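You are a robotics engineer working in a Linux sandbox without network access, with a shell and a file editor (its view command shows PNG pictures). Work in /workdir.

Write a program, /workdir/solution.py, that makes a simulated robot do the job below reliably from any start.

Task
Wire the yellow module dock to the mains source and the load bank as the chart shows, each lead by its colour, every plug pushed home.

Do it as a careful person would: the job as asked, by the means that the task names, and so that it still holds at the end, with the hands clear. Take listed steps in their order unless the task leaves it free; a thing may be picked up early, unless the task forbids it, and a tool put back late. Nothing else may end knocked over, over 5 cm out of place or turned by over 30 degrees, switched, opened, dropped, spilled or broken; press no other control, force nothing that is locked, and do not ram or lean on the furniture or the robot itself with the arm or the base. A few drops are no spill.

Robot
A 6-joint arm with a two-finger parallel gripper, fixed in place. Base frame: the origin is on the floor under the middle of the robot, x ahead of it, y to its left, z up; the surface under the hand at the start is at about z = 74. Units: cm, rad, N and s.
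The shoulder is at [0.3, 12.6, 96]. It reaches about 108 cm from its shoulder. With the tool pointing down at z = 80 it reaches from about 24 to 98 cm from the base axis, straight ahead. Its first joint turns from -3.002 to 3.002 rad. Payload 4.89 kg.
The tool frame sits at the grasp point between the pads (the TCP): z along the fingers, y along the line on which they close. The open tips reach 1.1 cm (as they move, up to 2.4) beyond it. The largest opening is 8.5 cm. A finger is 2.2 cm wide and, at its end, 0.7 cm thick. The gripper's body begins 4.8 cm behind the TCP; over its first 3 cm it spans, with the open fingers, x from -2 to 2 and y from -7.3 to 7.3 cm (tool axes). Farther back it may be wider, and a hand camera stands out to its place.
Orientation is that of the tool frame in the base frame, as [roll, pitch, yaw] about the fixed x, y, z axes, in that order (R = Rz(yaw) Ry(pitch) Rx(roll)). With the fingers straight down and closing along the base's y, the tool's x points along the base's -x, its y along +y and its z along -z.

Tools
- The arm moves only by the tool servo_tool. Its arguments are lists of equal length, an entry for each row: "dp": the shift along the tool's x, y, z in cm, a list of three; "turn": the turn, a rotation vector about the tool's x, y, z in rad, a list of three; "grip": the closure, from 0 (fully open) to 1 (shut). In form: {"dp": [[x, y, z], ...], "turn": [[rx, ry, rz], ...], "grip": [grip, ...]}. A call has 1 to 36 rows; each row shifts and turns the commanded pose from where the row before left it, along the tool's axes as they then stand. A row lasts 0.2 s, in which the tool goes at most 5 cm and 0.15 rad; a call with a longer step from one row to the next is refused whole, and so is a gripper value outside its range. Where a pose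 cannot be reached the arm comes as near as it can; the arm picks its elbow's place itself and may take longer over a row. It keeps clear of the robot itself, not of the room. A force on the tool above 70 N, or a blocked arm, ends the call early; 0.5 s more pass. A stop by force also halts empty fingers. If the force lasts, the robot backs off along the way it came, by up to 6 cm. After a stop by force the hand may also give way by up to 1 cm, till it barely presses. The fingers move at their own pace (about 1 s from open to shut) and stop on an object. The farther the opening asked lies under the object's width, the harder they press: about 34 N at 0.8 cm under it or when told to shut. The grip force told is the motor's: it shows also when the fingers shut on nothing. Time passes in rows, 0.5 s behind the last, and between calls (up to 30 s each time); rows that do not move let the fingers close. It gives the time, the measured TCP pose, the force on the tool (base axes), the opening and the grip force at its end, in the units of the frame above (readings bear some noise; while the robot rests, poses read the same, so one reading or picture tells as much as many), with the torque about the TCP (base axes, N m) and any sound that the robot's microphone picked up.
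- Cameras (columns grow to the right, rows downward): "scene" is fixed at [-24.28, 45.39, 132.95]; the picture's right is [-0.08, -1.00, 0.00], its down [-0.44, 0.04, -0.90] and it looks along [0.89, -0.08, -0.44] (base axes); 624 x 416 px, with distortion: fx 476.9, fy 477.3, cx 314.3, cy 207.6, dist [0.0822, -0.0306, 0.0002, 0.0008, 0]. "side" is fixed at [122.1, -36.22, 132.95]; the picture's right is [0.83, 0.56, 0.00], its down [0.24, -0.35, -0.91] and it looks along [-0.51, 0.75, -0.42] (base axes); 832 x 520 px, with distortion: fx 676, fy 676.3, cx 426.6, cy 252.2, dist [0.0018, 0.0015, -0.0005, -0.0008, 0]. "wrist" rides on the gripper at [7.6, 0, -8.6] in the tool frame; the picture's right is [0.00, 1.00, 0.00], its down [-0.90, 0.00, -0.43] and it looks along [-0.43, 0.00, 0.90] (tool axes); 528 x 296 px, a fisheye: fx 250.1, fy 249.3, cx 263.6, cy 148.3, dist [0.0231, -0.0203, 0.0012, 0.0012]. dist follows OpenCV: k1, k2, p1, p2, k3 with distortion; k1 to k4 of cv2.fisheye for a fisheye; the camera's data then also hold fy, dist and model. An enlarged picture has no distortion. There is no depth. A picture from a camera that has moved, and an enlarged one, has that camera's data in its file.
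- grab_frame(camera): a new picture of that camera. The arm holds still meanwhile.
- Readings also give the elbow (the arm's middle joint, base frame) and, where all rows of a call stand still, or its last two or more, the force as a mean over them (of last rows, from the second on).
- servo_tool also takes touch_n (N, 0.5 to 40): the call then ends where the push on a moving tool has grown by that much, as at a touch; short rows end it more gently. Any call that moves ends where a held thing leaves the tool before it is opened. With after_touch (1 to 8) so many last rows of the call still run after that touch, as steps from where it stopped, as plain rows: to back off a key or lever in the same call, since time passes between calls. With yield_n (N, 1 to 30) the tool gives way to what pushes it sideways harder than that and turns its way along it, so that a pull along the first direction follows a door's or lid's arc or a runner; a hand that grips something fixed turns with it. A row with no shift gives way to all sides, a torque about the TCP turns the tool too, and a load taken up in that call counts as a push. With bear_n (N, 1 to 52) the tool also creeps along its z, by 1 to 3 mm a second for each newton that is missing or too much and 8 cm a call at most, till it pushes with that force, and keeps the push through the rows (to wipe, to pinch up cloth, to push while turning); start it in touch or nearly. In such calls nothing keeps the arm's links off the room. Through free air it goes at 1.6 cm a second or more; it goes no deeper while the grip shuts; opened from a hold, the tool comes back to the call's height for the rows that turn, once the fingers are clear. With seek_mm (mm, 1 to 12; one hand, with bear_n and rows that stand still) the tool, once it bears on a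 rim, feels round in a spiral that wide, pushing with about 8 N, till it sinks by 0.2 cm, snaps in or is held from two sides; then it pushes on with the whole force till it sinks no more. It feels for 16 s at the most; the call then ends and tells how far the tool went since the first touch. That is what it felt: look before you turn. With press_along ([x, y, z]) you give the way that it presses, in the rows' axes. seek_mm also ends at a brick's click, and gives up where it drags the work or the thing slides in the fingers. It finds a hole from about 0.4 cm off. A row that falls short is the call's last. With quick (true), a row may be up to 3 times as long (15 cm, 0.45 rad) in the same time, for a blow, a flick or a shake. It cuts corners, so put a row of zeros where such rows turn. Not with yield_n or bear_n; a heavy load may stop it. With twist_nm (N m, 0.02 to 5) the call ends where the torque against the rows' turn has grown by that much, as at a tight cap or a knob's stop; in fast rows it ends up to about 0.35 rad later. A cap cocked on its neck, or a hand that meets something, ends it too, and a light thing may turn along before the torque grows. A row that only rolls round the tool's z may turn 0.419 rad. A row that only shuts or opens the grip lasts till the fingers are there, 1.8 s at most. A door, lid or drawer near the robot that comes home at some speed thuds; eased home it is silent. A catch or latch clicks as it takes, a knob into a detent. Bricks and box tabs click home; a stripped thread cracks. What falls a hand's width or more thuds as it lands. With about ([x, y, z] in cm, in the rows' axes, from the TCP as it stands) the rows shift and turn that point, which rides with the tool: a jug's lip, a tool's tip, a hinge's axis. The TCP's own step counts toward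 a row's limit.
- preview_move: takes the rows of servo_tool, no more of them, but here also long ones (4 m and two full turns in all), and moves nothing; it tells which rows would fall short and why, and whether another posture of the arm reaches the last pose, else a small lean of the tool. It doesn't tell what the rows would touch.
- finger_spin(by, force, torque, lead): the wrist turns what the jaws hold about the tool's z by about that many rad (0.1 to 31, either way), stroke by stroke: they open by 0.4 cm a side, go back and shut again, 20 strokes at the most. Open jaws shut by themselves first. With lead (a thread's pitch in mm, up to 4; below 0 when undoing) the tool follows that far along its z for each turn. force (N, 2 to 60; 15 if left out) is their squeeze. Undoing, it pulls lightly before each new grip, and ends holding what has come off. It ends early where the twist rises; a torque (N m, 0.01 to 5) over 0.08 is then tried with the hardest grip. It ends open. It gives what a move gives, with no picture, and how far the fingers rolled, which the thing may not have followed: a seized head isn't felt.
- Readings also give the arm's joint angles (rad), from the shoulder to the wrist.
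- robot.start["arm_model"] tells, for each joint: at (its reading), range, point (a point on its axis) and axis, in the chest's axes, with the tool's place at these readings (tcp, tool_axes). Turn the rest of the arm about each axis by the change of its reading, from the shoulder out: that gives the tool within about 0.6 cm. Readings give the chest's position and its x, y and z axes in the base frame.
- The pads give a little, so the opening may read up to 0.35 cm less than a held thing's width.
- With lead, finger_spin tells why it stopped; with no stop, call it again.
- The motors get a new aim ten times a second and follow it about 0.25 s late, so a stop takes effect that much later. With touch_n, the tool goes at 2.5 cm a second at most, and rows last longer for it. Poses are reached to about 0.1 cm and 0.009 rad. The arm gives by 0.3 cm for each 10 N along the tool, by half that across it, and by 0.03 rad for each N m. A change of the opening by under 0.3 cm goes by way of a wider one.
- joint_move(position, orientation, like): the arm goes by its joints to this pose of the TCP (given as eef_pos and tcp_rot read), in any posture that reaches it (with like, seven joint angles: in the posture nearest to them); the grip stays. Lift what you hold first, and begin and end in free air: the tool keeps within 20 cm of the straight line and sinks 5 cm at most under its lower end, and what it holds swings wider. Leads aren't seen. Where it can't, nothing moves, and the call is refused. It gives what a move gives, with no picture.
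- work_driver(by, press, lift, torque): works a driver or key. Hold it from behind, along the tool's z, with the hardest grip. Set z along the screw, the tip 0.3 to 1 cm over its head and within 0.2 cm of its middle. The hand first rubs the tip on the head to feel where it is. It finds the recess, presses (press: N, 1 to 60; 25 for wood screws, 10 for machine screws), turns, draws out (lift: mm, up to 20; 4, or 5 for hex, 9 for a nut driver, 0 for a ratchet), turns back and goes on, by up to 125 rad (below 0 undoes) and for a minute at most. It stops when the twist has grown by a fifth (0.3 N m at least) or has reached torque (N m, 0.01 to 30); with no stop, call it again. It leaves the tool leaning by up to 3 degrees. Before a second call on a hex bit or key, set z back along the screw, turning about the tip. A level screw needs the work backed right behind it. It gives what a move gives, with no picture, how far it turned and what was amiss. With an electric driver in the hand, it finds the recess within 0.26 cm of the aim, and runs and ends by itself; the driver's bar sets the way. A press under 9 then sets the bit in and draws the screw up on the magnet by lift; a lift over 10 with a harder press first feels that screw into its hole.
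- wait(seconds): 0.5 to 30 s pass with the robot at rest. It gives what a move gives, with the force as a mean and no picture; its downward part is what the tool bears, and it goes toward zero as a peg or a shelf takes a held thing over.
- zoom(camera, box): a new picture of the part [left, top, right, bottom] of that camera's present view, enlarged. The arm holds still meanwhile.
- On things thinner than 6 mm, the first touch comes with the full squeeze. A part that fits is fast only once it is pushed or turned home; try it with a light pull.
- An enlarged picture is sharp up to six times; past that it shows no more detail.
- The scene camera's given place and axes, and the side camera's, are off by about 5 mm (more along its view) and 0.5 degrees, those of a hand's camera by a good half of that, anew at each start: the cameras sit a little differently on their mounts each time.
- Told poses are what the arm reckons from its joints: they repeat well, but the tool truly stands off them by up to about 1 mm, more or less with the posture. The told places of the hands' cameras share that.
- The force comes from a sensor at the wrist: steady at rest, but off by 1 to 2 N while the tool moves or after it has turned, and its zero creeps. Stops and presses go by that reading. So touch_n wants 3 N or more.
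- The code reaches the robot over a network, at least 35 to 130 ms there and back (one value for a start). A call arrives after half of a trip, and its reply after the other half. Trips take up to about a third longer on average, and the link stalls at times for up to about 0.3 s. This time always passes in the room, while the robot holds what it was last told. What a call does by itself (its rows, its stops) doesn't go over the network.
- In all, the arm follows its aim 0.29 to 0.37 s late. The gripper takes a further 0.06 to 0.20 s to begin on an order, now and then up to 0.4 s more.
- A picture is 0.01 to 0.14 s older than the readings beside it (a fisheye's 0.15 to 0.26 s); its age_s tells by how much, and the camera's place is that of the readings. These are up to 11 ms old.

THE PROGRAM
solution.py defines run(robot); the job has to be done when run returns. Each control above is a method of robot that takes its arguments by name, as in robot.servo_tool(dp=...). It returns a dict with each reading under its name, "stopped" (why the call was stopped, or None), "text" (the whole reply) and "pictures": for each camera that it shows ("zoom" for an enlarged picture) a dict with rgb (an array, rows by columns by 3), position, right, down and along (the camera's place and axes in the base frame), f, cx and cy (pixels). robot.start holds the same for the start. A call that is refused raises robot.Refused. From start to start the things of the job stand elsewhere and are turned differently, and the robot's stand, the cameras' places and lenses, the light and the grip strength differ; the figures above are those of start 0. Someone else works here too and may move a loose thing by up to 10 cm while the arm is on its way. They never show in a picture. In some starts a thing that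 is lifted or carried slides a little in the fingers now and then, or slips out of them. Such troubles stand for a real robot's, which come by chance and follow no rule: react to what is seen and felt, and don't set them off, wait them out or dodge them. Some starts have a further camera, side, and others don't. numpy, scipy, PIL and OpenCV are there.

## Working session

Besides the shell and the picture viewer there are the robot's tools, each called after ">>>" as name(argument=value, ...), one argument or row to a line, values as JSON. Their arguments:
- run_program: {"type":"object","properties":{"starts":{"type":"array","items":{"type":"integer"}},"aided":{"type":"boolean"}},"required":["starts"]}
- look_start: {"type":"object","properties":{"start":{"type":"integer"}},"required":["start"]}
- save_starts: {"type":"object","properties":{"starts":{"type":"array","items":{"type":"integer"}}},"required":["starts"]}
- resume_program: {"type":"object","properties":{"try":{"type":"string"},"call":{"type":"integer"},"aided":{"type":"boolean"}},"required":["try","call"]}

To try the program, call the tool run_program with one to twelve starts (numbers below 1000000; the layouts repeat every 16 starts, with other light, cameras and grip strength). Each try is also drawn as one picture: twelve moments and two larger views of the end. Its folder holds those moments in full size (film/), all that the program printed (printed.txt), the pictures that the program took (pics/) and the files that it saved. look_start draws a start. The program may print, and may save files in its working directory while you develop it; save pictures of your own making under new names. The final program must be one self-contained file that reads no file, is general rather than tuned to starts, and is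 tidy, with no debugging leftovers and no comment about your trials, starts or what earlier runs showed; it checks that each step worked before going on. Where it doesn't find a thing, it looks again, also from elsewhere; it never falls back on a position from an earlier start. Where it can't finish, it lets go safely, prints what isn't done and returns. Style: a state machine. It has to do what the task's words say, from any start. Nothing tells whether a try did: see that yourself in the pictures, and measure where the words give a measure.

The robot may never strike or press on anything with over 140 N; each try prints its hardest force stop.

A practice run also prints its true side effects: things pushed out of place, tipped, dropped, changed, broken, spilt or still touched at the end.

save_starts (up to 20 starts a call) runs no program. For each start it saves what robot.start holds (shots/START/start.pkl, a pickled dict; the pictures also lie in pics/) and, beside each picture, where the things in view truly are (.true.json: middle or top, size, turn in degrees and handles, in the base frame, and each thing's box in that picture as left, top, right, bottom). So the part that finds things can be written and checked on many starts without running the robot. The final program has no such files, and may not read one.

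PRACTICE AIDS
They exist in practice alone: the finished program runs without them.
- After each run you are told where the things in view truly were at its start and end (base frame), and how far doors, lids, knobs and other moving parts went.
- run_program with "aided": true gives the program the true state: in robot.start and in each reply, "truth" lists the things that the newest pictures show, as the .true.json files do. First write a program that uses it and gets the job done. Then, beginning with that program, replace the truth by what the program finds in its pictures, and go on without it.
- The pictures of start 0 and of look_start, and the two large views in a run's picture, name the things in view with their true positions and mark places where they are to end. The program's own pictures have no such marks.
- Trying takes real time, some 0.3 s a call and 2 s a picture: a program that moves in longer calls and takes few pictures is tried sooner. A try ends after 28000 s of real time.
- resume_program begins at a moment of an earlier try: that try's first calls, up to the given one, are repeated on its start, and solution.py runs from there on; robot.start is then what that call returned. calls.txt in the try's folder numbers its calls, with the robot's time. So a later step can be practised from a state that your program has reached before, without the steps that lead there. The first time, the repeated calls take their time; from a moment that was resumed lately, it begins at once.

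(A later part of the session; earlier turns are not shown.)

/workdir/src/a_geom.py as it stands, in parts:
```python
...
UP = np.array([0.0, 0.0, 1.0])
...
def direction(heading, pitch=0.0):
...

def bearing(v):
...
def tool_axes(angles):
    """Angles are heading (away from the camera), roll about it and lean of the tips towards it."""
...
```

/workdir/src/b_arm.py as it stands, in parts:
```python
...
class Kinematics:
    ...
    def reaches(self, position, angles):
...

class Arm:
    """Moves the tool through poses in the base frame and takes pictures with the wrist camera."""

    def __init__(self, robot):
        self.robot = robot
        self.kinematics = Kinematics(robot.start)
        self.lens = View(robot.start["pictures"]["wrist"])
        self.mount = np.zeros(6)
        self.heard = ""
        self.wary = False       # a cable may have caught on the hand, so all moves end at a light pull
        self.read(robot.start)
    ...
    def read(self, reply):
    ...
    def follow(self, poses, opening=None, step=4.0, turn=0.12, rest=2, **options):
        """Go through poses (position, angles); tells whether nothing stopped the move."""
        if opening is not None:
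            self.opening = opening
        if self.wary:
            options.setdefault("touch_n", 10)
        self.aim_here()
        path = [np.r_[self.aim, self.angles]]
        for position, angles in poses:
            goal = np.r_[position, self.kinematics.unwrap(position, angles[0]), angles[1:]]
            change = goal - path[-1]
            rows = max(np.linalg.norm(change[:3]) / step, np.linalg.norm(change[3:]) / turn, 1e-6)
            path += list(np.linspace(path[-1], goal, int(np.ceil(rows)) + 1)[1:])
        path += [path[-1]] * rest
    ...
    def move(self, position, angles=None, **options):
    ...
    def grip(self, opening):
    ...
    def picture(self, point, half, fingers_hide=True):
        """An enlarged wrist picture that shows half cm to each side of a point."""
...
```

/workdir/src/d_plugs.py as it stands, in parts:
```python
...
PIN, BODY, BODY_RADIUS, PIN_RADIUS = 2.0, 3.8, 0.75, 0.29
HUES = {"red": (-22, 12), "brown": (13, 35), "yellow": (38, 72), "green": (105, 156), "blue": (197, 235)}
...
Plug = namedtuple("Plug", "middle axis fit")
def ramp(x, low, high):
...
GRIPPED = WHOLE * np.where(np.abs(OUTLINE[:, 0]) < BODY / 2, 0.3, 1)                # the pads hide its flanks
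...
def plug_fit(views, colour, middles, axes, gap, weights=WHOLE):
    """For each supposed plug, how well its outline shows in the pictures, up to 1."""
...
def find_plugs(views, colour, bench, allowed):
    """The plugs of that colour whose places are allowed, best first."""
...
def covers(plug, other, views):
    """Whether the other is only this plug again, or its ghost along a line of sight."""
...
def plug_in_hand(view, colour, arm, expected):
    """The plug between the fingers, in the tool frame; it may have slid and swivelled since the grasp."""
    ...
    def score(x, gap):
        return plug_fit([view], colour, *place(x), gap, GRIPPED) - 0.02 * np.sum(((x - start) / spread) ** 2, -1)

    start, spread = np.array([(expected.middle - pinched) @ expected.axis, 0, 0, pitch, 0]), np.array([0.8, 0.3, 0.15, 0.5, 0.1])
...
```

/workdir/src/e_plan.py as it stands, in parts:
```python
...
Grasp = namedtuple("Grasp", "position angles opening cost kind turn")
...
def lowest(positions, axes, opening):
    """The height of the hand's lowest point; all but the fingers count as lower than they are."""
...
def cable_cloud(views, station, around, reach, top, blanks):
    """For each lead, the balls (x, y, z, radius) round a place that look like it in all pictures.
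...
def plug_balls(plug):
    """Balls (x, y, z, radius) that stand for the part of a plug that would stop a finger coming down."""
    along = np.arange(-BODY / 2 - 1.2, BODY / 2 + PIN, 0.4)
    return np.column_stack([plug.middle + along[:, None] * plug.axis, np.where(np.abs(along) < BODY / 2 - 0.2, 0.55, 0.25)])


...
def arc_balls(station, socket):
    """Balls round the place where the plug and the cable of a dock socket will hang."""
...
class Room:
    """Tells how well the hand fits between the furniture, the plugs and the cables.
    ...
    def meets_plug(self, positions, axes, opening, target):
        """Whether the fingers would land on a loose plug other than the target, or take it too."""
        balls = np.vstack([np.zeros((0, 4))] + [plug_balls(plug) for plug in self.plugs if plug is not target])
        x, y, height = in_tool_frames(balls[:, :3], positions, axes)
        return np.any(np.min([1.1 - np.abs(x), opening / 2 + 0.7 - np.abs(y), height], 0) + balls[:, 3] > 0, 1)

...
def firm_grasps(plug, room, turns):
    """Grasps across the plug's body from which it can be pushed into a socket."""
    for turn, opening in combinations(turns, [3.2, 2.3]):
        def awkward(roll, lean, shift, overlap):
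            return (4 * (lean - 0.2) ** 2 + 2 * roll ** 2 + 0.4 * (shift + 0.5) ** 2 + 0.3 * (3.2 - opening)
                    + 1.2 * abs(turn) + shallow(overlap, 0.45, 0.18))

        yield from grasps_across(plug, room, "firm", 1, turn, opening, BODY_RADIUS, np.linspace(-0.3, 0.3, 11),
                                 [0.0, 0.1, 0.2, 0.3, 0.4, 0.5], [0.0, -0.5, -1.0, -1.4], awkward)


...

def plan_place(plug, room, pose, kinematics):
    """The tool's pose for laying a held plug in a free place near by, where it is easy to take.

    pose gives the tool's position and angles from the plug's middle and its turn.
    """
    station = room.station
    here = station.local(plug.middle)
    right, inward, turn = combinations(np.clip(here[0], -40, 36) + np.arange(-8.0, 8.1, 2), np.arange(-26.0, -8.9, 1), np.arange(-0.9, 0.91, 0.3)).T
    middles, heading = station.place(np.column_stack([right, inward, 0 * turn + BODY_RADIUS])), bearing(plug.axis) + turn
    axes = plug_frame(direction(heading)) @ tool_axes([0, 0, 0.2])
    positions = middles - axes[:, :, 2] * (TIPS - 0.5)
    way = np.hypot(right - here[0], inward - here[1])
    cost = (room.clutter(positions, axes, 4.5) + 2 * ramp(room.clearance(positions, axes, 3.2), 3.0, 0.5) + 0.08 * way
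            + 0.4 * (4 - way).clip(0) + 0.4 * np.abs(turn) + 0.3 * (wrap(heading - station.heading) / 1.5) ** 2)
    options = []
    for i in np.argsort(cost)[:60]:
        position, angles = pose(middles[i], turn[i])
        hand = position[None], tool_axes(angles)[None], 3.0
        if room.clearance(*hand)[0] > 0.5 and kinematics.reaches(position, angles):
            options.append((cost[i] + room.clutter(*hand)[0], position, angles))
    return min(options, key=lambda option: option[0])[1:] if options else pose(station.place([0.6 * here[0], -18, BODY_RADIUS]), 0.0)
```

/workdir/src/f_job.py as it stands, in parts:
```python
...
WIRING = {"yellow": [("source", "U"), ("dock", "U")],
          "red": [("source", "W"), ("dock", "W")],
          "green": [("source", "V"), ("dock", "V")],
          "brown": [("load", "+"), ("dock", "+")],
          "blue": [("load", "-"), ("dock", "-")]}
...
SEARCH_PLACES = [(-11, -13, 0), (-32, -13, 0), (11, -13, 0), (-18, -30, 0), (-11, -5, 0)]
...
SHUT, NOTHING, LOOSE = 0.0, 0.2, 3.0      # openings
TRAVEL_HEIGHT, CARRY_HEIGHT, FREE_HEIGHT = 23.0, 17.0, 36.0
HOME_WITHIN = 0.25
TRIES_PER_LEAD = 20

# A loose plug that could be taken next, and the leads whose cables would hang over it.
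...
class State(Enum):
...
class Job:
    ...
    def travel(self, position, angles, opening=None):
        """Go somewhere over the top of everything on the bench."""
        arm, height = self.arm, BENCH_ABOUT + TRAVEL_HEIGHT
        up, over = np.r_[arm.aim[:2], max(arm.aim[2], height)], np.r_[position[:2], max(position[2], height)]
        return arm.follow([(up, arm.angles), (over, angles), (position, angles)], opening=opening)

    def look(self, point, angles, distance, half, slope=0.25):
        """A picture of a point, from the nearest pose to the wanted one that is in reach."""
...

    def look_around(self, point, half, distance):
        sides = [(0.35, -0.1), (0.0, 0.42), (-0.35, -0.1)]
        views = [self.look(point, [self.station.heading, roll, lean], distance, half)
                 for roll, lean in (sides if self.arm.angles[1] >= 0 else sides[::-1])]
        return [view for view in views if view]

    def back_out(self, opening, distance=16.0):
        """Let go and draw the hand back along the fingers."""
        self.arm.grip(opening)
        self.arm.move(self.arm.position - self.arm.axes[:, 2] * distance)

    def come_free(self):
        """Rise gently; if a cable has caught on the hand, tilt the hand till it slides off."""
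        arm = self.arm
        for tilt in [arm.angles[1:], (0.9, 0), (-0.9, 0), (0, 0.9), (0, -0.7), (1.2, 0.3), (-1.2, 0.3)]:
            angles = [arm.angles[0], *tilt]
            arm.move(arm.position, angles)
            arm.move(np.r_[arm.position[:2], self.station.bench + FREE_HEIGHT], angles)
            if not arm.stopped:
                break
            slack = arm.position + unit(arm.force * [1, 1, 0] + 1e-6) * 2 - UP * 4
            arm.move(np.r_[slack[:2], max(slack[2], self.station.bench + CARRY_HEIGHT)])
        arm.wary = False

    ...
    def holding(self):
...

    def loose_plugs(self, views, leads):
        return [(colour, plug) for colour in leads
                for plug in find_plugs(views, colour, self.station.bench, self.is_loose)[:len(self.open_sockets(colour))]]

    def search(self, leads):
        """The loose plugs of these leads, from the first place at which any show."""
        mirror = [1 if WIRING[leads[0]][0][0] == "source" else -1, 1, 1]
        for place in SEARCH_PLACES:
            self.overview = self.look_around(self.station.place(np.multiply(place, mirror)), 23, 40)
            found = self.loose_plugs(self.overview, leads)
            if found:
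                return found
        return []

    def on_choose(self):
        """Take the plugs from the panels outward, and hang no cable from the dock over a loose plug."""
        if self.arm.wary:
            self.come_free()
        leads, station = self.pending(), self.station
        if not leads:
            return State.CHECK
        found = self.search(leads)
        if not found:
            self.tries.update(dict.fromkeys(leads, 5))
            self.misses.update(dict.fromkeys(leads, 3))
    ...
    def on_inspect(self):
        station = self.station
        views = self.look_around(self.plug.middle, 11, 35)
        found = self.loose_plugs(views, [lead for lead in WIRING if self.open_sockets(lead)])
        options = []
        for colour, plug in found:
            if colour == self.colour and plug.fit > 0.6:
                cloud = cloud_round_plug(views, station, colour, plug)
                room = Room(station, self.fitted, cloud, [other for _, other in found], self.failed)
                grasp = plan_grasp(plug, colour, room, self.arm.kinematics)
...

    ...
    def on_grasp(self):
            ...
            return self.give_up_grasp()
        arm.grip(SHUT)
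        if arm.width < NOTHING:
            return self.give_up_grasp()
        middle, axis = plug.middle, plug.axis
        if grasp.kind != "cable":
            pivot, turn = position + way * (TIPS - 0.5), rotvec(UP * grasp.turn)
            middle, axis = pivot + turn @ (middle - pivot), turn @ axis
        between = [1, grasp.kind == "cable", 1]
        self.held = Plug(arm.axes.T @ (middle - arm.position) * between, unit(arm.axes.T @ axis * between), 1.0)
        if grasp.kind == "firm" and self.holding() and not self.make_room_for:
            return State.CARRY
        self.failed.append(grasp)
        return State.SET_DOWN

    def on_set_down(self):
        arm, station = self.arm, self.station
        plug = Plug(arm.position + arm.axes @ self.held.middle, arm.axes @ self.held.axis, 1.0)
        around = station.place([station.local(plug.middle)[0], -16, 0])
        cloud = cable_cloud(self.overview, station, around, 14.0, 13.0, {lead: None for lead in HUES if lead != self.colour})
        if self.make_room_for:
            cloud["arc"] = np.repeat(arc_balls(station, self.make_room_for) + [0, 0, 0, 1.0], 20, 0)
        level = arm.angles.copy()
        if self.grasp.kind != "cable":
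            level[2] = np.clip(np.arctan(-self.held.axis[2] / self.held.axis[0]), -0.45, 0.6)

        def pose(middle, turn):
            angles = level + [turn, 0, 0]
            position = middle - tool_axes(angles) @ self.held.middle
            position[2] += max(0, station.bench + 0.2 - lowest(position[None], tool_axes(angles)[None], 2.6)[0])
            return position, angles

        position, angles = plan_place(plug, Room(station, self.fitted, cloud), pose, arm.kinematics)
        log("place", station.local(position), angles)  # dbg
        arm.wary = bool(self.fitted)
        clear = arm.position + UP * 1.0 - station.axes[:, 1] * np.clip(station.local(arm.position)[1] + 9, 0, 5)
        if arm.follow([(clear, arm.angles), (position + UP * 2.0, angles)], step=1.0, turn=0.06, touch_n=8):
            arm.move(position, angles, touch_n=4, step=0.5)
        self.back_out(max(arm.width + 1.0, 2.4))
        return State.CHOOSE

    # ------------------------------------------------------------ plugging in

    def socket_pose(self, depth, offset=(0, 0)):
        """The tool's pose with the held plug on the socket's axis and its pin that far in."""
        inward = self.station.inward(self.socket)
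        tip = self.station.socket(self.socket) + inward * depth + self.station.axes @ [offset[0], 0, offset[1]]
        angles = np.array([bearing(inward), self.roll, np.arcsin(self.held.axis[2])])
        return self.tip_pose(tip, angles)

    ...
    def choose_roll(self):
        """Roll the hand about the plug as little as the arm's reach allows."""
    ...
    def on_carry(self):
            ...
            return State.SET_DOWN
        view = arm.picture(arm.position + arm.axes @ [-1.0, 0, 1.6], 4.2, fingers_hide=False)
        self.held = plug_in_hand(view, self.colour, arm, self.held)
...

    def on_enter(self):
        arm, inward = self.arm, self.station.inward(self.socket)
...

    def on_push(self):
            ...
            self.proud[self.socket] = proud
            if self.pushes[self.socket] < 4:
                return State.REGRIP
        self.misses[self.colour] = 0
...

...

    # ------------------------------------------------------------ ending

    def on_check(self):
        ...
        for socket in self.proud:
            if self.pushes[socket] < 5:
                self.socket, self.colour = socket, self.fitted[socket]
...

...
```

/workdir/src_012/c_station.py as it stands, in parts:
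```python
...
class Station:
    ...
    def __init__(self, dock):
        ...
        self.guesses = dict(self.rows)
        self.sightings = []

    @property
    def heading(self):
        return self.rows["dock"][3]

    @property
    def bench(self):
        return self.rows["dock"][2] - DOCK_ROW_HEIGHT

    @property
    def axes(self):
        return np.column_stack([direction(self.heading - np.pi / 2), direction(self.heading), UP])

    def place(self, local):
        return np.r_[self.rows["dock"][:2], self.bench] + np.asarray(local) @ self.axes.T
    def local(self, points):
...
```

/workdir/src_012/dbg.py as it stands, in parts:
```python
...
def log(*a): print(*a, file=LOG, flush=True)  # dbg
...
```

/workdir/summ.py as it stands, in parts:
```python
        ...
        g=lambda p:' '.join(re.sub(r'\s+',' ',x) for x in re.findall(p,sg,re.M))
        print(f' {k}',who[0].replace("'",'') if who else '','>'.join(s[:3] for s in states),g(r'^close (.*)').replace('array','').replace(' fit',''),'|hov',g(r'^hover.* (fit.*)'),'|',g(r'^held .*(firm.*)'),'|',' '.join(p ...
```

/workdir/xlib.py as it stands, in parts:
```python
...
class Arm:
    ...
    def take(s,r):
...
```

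View /workdir/pics/m.png

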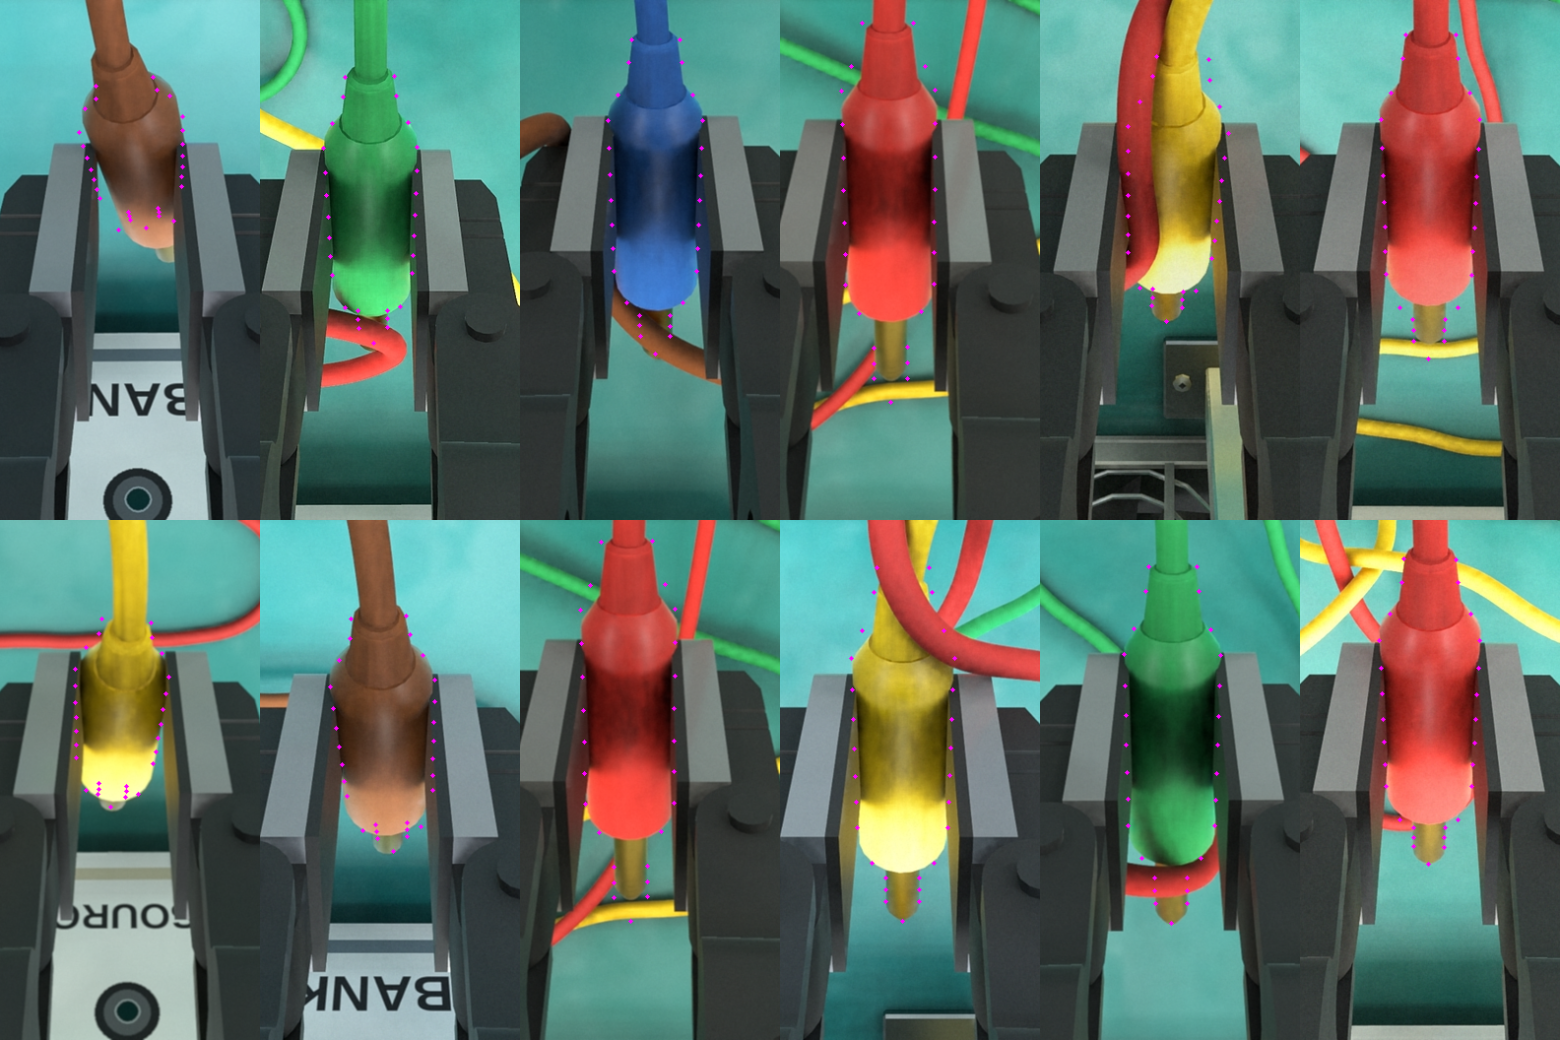

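```bash
cd /workdir && python3 - <<'E'
s=open('src/d_plugs.py').read()
s=s.replace('''        return plug_fit([view], colour, *place(x), gap, GRIPPED) - 0.02 * np.sum(((x - start) / spread) ** 2, -1)
''','''        unlikely = 0.02 * np.sum(((x - start) / spread) ** 2, -1) + 0.1 * ramp(np.abs(x[..., 3] - pitch), 0.06, 0.2)
        return plug_fit([view], colour, *place(x), gap, GRIPPED) - unlikely
''')
open('src/d_plugs.py','w').write(s)

s=open('src/b_arm.py').read()
s=s.replace("        if self.wary:\n","        if self.wary and poses:\n")
s=s.replace('''

class Arm:''','''
    def drawn_in(self, position, angles):
        """The position, drawn towards the robot as far as it takes to be in reach."""
        for step in range(0, 22, 3):
            nearer = position - direction(bearing(position)) * step
            if self.reaches(nearer, angles):
                return nearer
        return position


class Arm:''')
open('src/b_arm.py','w').write(s)

s=open('src/e_plan.py').read()
s=s.replace('''        balls = np.vstack([np.zeros((0, 4))] + [plug_balls(plug) for plug in self.plugs if plug is not target])
''','''        thick = self.balls[(self.balls[:, 3] > 0.55) & (np.linalg.norm(np.cross(self.balls[:, :3] - target.middle, target.axis), axis=1) > 1.2)]
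        balls = np.vstack([thick * [1, 1, 1, 0.6]] + [plug_balls(plug) for plug in self.plugs if plug is not target])
''')
s=s.replace("np.abs(along) < BODY / 2 - 0.2, 0.55, 0.25)","np.abs(along) < BODY / 2 - 0.2, 0.62, 0.28)")
s=s.replace("[0.0, 0.1, 0.2, 0.3, 0.4, 0.5], [0.0, -0.5, -1.0, -1.4]","[0.0, 0.1, 0.2, 0.3, 0.4], [-0.1, -0.5, -1.0, -1.4]")
s=s.replace('''def plan_place(plug, room, pose, kinematics):
    """The tool's pose for laying a held plug in a free place near by, where it is easy to take.

    pose gives the tool's position and angles from the plug's middle and its turn.
    """''','''def plan_place(plug, room, pose, kinematics, least):
    """The tool's pose for laying a plug in a free place, near but at least that far from where it lay.

    pose gives the tool's position and angles from the plug's middle and its turn.
    """''')
s=s.replace("0.08 * way\n            + 0.4 * (4 - way).clip(0)","0.12 * way\n            + 0.5 * (least - way).clip(0)")
open('src/e_plan.py','w').write(s)

s=open('src/f_job.py').read()
s=s.replace('''        return arm.follow([(up, arm.angles), (over, angles), (position, angles)], opening=opening)
''','''        above = [(arm.kinematics.drawn_in(*pose), pose[1]) for pose in [(up, arm.angles), (over, angles)]]
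        return arm.follow(above + [(position, angles)], opening=opening)
''')
s=s.replace('''            arm.move(np.r_[arm.position[:2], self.station.bench + FREE_HEIGHT], angles)
''','''            arm.move(arm.kinematics.drawn_in(np.r_[arm.position[:2], self.station.bench + FREE_HEIGHT], angles), angles)
''')
old=s[s.index('    def look_around'):s.index('    def back_out')]
s=s.replace(old,'''    def look_around(self, point, half, distance, variant=0):
        """Pictures of a point from three sides; each variant looks from other places."""
        sides = [[(0.35, -0.1), (0.0, 0.42), (-0.35, -0.1)], [(0.45, 0.3), (0.0, -0.1), (-0.45, 0.3)],
                 [(0.2, 0.0), (0.15, 0.6), (-0.3, 0.45)]][variant % 3]
        views = [self.look(point, [self.station.heading, roll, lean], distance, half)
                 for roll, lean in (sides if self.arm.angles[1] >= 0 else sides[::-1])]
        return [view for view in views if view]

''')
s=s.replace('''        self.arm.move(self.arm.position - self.arm.axes[:, 2] * distance)
''','''        self.arm.move(self.arm.kinematics.drawn_in(self.arm.position - self.arm.axes[:, 2] * distance, self.arm.angles))
''')
old=s[s.index('    def loose_plugs'):s.index('    def on_choose')]
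s=s.replace(old,'''    def loose_plugs(self, views, leads):
        """The plugs of these leads in the pictures, without faint ghosts of the fitted ones."""
        station, found = self.station, []
        for colour in leads:
            fitted = [Plug(station.socket(socket) - station.inward(socket) * BODY / 2, station.inward(socket), 1.0)
                      for socket in WIRING[colour] if socket in self.fitted]
            plugs = [plug for plug in find_plugs(views, colour, station.bench, self.is_loose)
                     if plug.fit > CLEARLY or not any(covers(other, plug, views) for other in fitted)]
            found += [(colour, plug) for plug in plugs[:2 - len(fitted)]]
        return found

    def search(self, leads):
        """The loose plugs of these leads, from the first place at which any shows clearly."""
        mirror, best = [1 if WIRING[leads[0]][0][0] == "source" else -1, 1, 1], (0.0, [], [])
        for place in SEARCH_PLACES:
            views = self.look_around(self.station.place(np.multiply(place, mirror)), 23, 40, self.misses[leads[0]] // 2)
            found = self.loose_plugs(views, leads)
            best = max(best, (max([plug.fit for _, plug in found], default=0.0), found, views), key=lambda result: result[0])
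            if best[0] > CLEARLY:
                break
        _, found, self.overview = best
        return found

''')
s=s.replace("HOME_WITHIN = 0.25\n","HOME_WITHIN = 0.25\nCLEARLY = 0.7               # a fit above this leaves no doubt\n")
s=s.replace("views = self.look_around(self.plug.middle, 11, 35)","views = self.look_around(self.plug.middle, 11, 35, self.misses[self.colour] // 2)")
s=s.replace("if colour == self.colour and plug.fit > 0.6:","if colour == self.colour and plug.fit > 0.6 - 0.03 * self.misses[colour]:")
s=s.replace('''        between = [1, grasp.kind == "cable", 1]
''','''        self.plug, between = Plug(middle, axis, plug.fit), [1, grasp.kind == "cable", 1]
''')
old=s[s.index('    def on_set_down'):s.index('    # ------------------------------------------------------------ plugging in')]
s=s.replace(old,'''    def on_set_down(self):
        """Lay the held plug in a free place near where it was taken from."""
        arm, station, grasp = self.arm, self.station, self.grasp
        carried = arm.position[2] > station.bench + 7 and np.linalg.norm(arm.position - grasp.position) > 3
        around = station.place([station.local(self.plug.middle)[0], -16, 0])
        cloud = cable_cloud(self.overview, station, around, 14.0, 13.0, {lead: None for lead in HUES if lead != self.colour})
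        if self.make_room_for:
            cloud["arc"] = np.repeat(arc_balls(station, self.make_room_for) + [0, 0, 0, 1.0], 20, 0)
        level = grasp.angles * [1, not carried, 1]
        if grasp.kind != "cable":
            level[2] = np.clip(np.arctan(-self.held.axis[2] / self.held.axis[0]), min(level[2], 0), 0.6)

        def pose(middle, turn):
            angles = level + [turn, 0, 0]
            position = middle - tool_axes(angles) @ self.held.middle
            position[2] += max(0, station.bench + 0.2 - lowest(position[None], tool_axes(angles)[None], 2.6)[0])
            return position, angles

        position, angles = plan_place(self.plug, Room(station, self.fitted, cloud), pose, arm.kinematics, 0.0 if carried else 4.0)
        log("place", station.local(position), angles, carried)  # dbg
        clear = arm.position + UP * 1.0 - station.axes[:, 1] * np.clip(station.local(arm.position)[1] + 9, 0, 5)
        if carried:
            height = station.bench + CARRY_HEIGHT
            arm.follow([(np.r_[clear[:2], height], arm.angles), (np.r_[position[:2], height], angles)], step=2.0, turn=0.1)
        arm.wary = bool(self.fitted)
        if arm.width > NOTHING and arm.follow([(clear, arm.angles)] * (not carried) + [(position + UP * 2.0, angles)],
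                                              step=1.0, turn=0.06, touch_n=8):
            arm.move(position, angles, touch_n=4, step=0.5)
        self.back_out(max(arm.width + 1.0, 2.4))
        return State.CHOOSE

''')
s=s.replace('''        angles = np.array([bearing(inward), self.roll, np.arcsin(self.held.axis[2])])
''','''        angles = np.array([bearing(inward) - np.arcsin(self.held.axis[1]), self.roll, np.arcsin(self.held.axis[2])])
''')
old=s[s.index("        view = arm.picture(arm.position + arm.axes @ [-1.0, 0, 1.6]"):s.index("    def on_enter")]
s=s.replace(old,'''        sightings = []
        for step in (np.zeros(3), UP * 3, station.axes @ [3, -2, 0]):
            if step.any():
                arm.move(arm.position + step, step=1.5)
            view = arm.picture(arm.position + arm.axes @ [-1.0, 0, 1.6], 4.2, fingers_hide=False)
            sightings.append(plug_in_hand(view, self.colour, arm, self.held))
            if sightings[-1].fit > 0.8:
                break
        self.held = max(sightings, key=lambda plug: plug.fit)
        lean, reach = np.arcsin(self.held.axis[2]), BODY / 2 - self.held.middle[0]
        if self.held.fit < 0.5 or not -0.08 < lean < 0.58 or reach < 1.45 or abs(self.held.axis[1]) > 0.1 or not self.choose_roll():
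            return State.SET_DOWN
        return State.ENTER

''')
old=s[s.index("        arm.grip(SHUT)\n        if self.holding():\n            return State.PUSH"):s.index("    # ------------------------------------------------------------ ending")]
s=s.replace(old,'''        arm.grip(SHUT)
        if not self.holding():
            self.pushes[self.socket] += 1
            self.back_out(LOOSE, 8.0)
            return State.CHOOSE
        if self.pushes[self.socket] % 3:
            return State.PUSH
        # Pushing has not helped, so something is in the way: draw the plug out and begin anew.
        inward = self.station.inward(self.socket)
        arm.move(arm.position - inward * 5, touch_n=25, step=0.5)
        del self.fitted[self.socket], self.proud[self.socket]
        self.plug = Plug(self.station.socket(self.socket) * [1, 1, 0] - inward * 20 + UP * (self.station.bench + BODY_RADIUS), inward, 1.0)
        self.grasp, self.make_room_for = Grasp(self.plug.middle, angles, LOOSE, 0.0, "firm", 0.0), None
        return State.CARRY

''')
s=s.replace("            if self.pushes[self.socket] < 4:\n","            if self.pushes[self.socket] < 6:\n").replace("if self.pushes[socket] < 5:","if self.pushes[socket] < 8:")
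open('src/f_job.py','w').write(s)
E
python3 t17.py | head -16 | cut -c1-120; python3 t14.py 2>&1 | head -12; python3 build.py; sed -i "s/g(r'^held .\*(firm.\*)')/g(r'^held .*-> (.*)')/" summ.py; grep -c "held .\*->" summ.py
```

```text
0.13979101181030273
median [ 0.11 -0.07 -0.02 -0.02 -0.    0.92  0.09 -0.06 -0.11]
mad [0.16 0.1  0.03 0.01 0.01 0.03 0.16 0.12 0.05]
fit pct [0.43 0.6  0.68 0.77 0.87 0.92 0.94]
012_start0 dpitch [-0.03 -0.01 -0.04 -0.02  0.04 -0.03 -0.03 -0.02 -0.03 -0.02] y -0.10
012_start1 dpitch [-0.02 -0.08 -0.04 -0.02 -0.02 -0.03 -0.03 -0.02 -0.03 -0.04] y 0.02
012_start2 dpitch [ 0.01 -0.08 -0.23 -0.01 -0.03 -0.02 -0.02 -0.02 -0.04 -0.03] y 0.04
012_start3 dpitch [-0.03 -0.01 -0.02 -0.01 -0.02 -0.03 -0.03 -0.02  0.01 -0.05 -0.04] y 0.03
012_start4 dpitch [-0.08 -0.02 -0.03 -0.04 -0.01  0.   -0.01 -0.01 -0.02] y -0.20
012_start5 dpitch [-0.04 -0.01 -0.05 -0.01 -0.03 -0.02 -0.04 -0.02 -0.02 -0.02] y -0.05
014_start14 dpitch [-0.02 -0.04 -0.03 -0.02 -0.06 -0.02 -1.11 -0.03 -0.03 -0.14 -0.08] y -0.12
014_start2 dpitch [ 0.03 -0.03 -0.03 -0.02 -0.03 -0.01 -0.02 -0.02 -0.02 -0.06] y 0.02
014_start4 dpitch [-0.13 -0.02 -0.   -0.01 -0.04 -0.02 -0.02 -0.02 -0.04 -0.2 ] y -0.20
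014_start6 dpitch [-0.01 -0.02 -0.02 -0.02 -0.02 -0.04  0.14 -0.02 -0.02 -0.03 -0.02] y -0.10
014_start8 dpitch [-0.05 -0.02 -0.02 -0.02 -0.01 -0.02 -0.63 -0.01 -0.02 -0.02 -0.02] y -0.13
014_start9 dpitch [-0.03 -0.06 -0.04 -0.03 -0.02 -0.05 -0.01 -0.02 -0.01 -0.02] y -0.04
012_start4 16 [ 10.11 -21.21   0.77] [-0.72 -0.69  0.01] 1.00 3 t 0.7 1.0 {'red': 0, 'brown': 108, 'yellow': 20, 'green': 17, 'blue': 222}
    plug cost 2.53 turn 0.00 open 1.5 [0.   0.1  0.01] [ 3.2   0.05 -0.5 ] t 0.6
    plug cost 2.68 turn 0.00 open 1.5 [-3.14  0.   -0.01] [ 3.2  0.  -0.5] t 0.6
    plug cost 2.74 turn -0.75 open 4.8 [-0.75  0.    0.01] [ 1.5  0.  -0.5] t 0.6
    plug cost 2.91 turn -0.75 open 4.8 [-3.89 -0.   -0.01] [ 1.5  0.  -0.5] t 0.6
012_start4 16 [ 13.78 -21.59   0.76] [-0.87 -0.49  0.01] 1.00 3 t 0.7 0.9 {'red': 0, 'brown': 102, 'yellow': 26, 'green': 0, 'blue': 243}
    firm cost 0.40 turn 0.00 open 3.2 [-0.    0.    0.21] [-0.91 -0.   -0.42] t 0.1
    firm cost 1.22 turn 0.00 open 3.2 [-0.   -0.06  0.11] [-0.46 -0.02 -0.4 ] t 0.4
    firm cost 1.91 turn 0.00 open 3.2 [-0.   -0.06  0.01] [-1.4  -0.03 -0.5 ] t 0.4
    firm cost 2.27 turn -0.30 open 3.1 [-0.3   0.    0.31] [-0.01 -0.03 -0.32] t 1.1
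012_start2 2 [-0.29 -3.42  0.72] [ 0.99 -0.13  0.01] 1.00 3 t 1.1 0.9 {'red': 39, 'brown': 0, 'yellow': 90, 'green': 0, 'blue': 39}
    plug cost 2.92 turn -0.75 open 4.8 [ 2.39 -0.    0.6 ] [ 0.5  -0.    0.01] t 1.2
1449 lines
1
```

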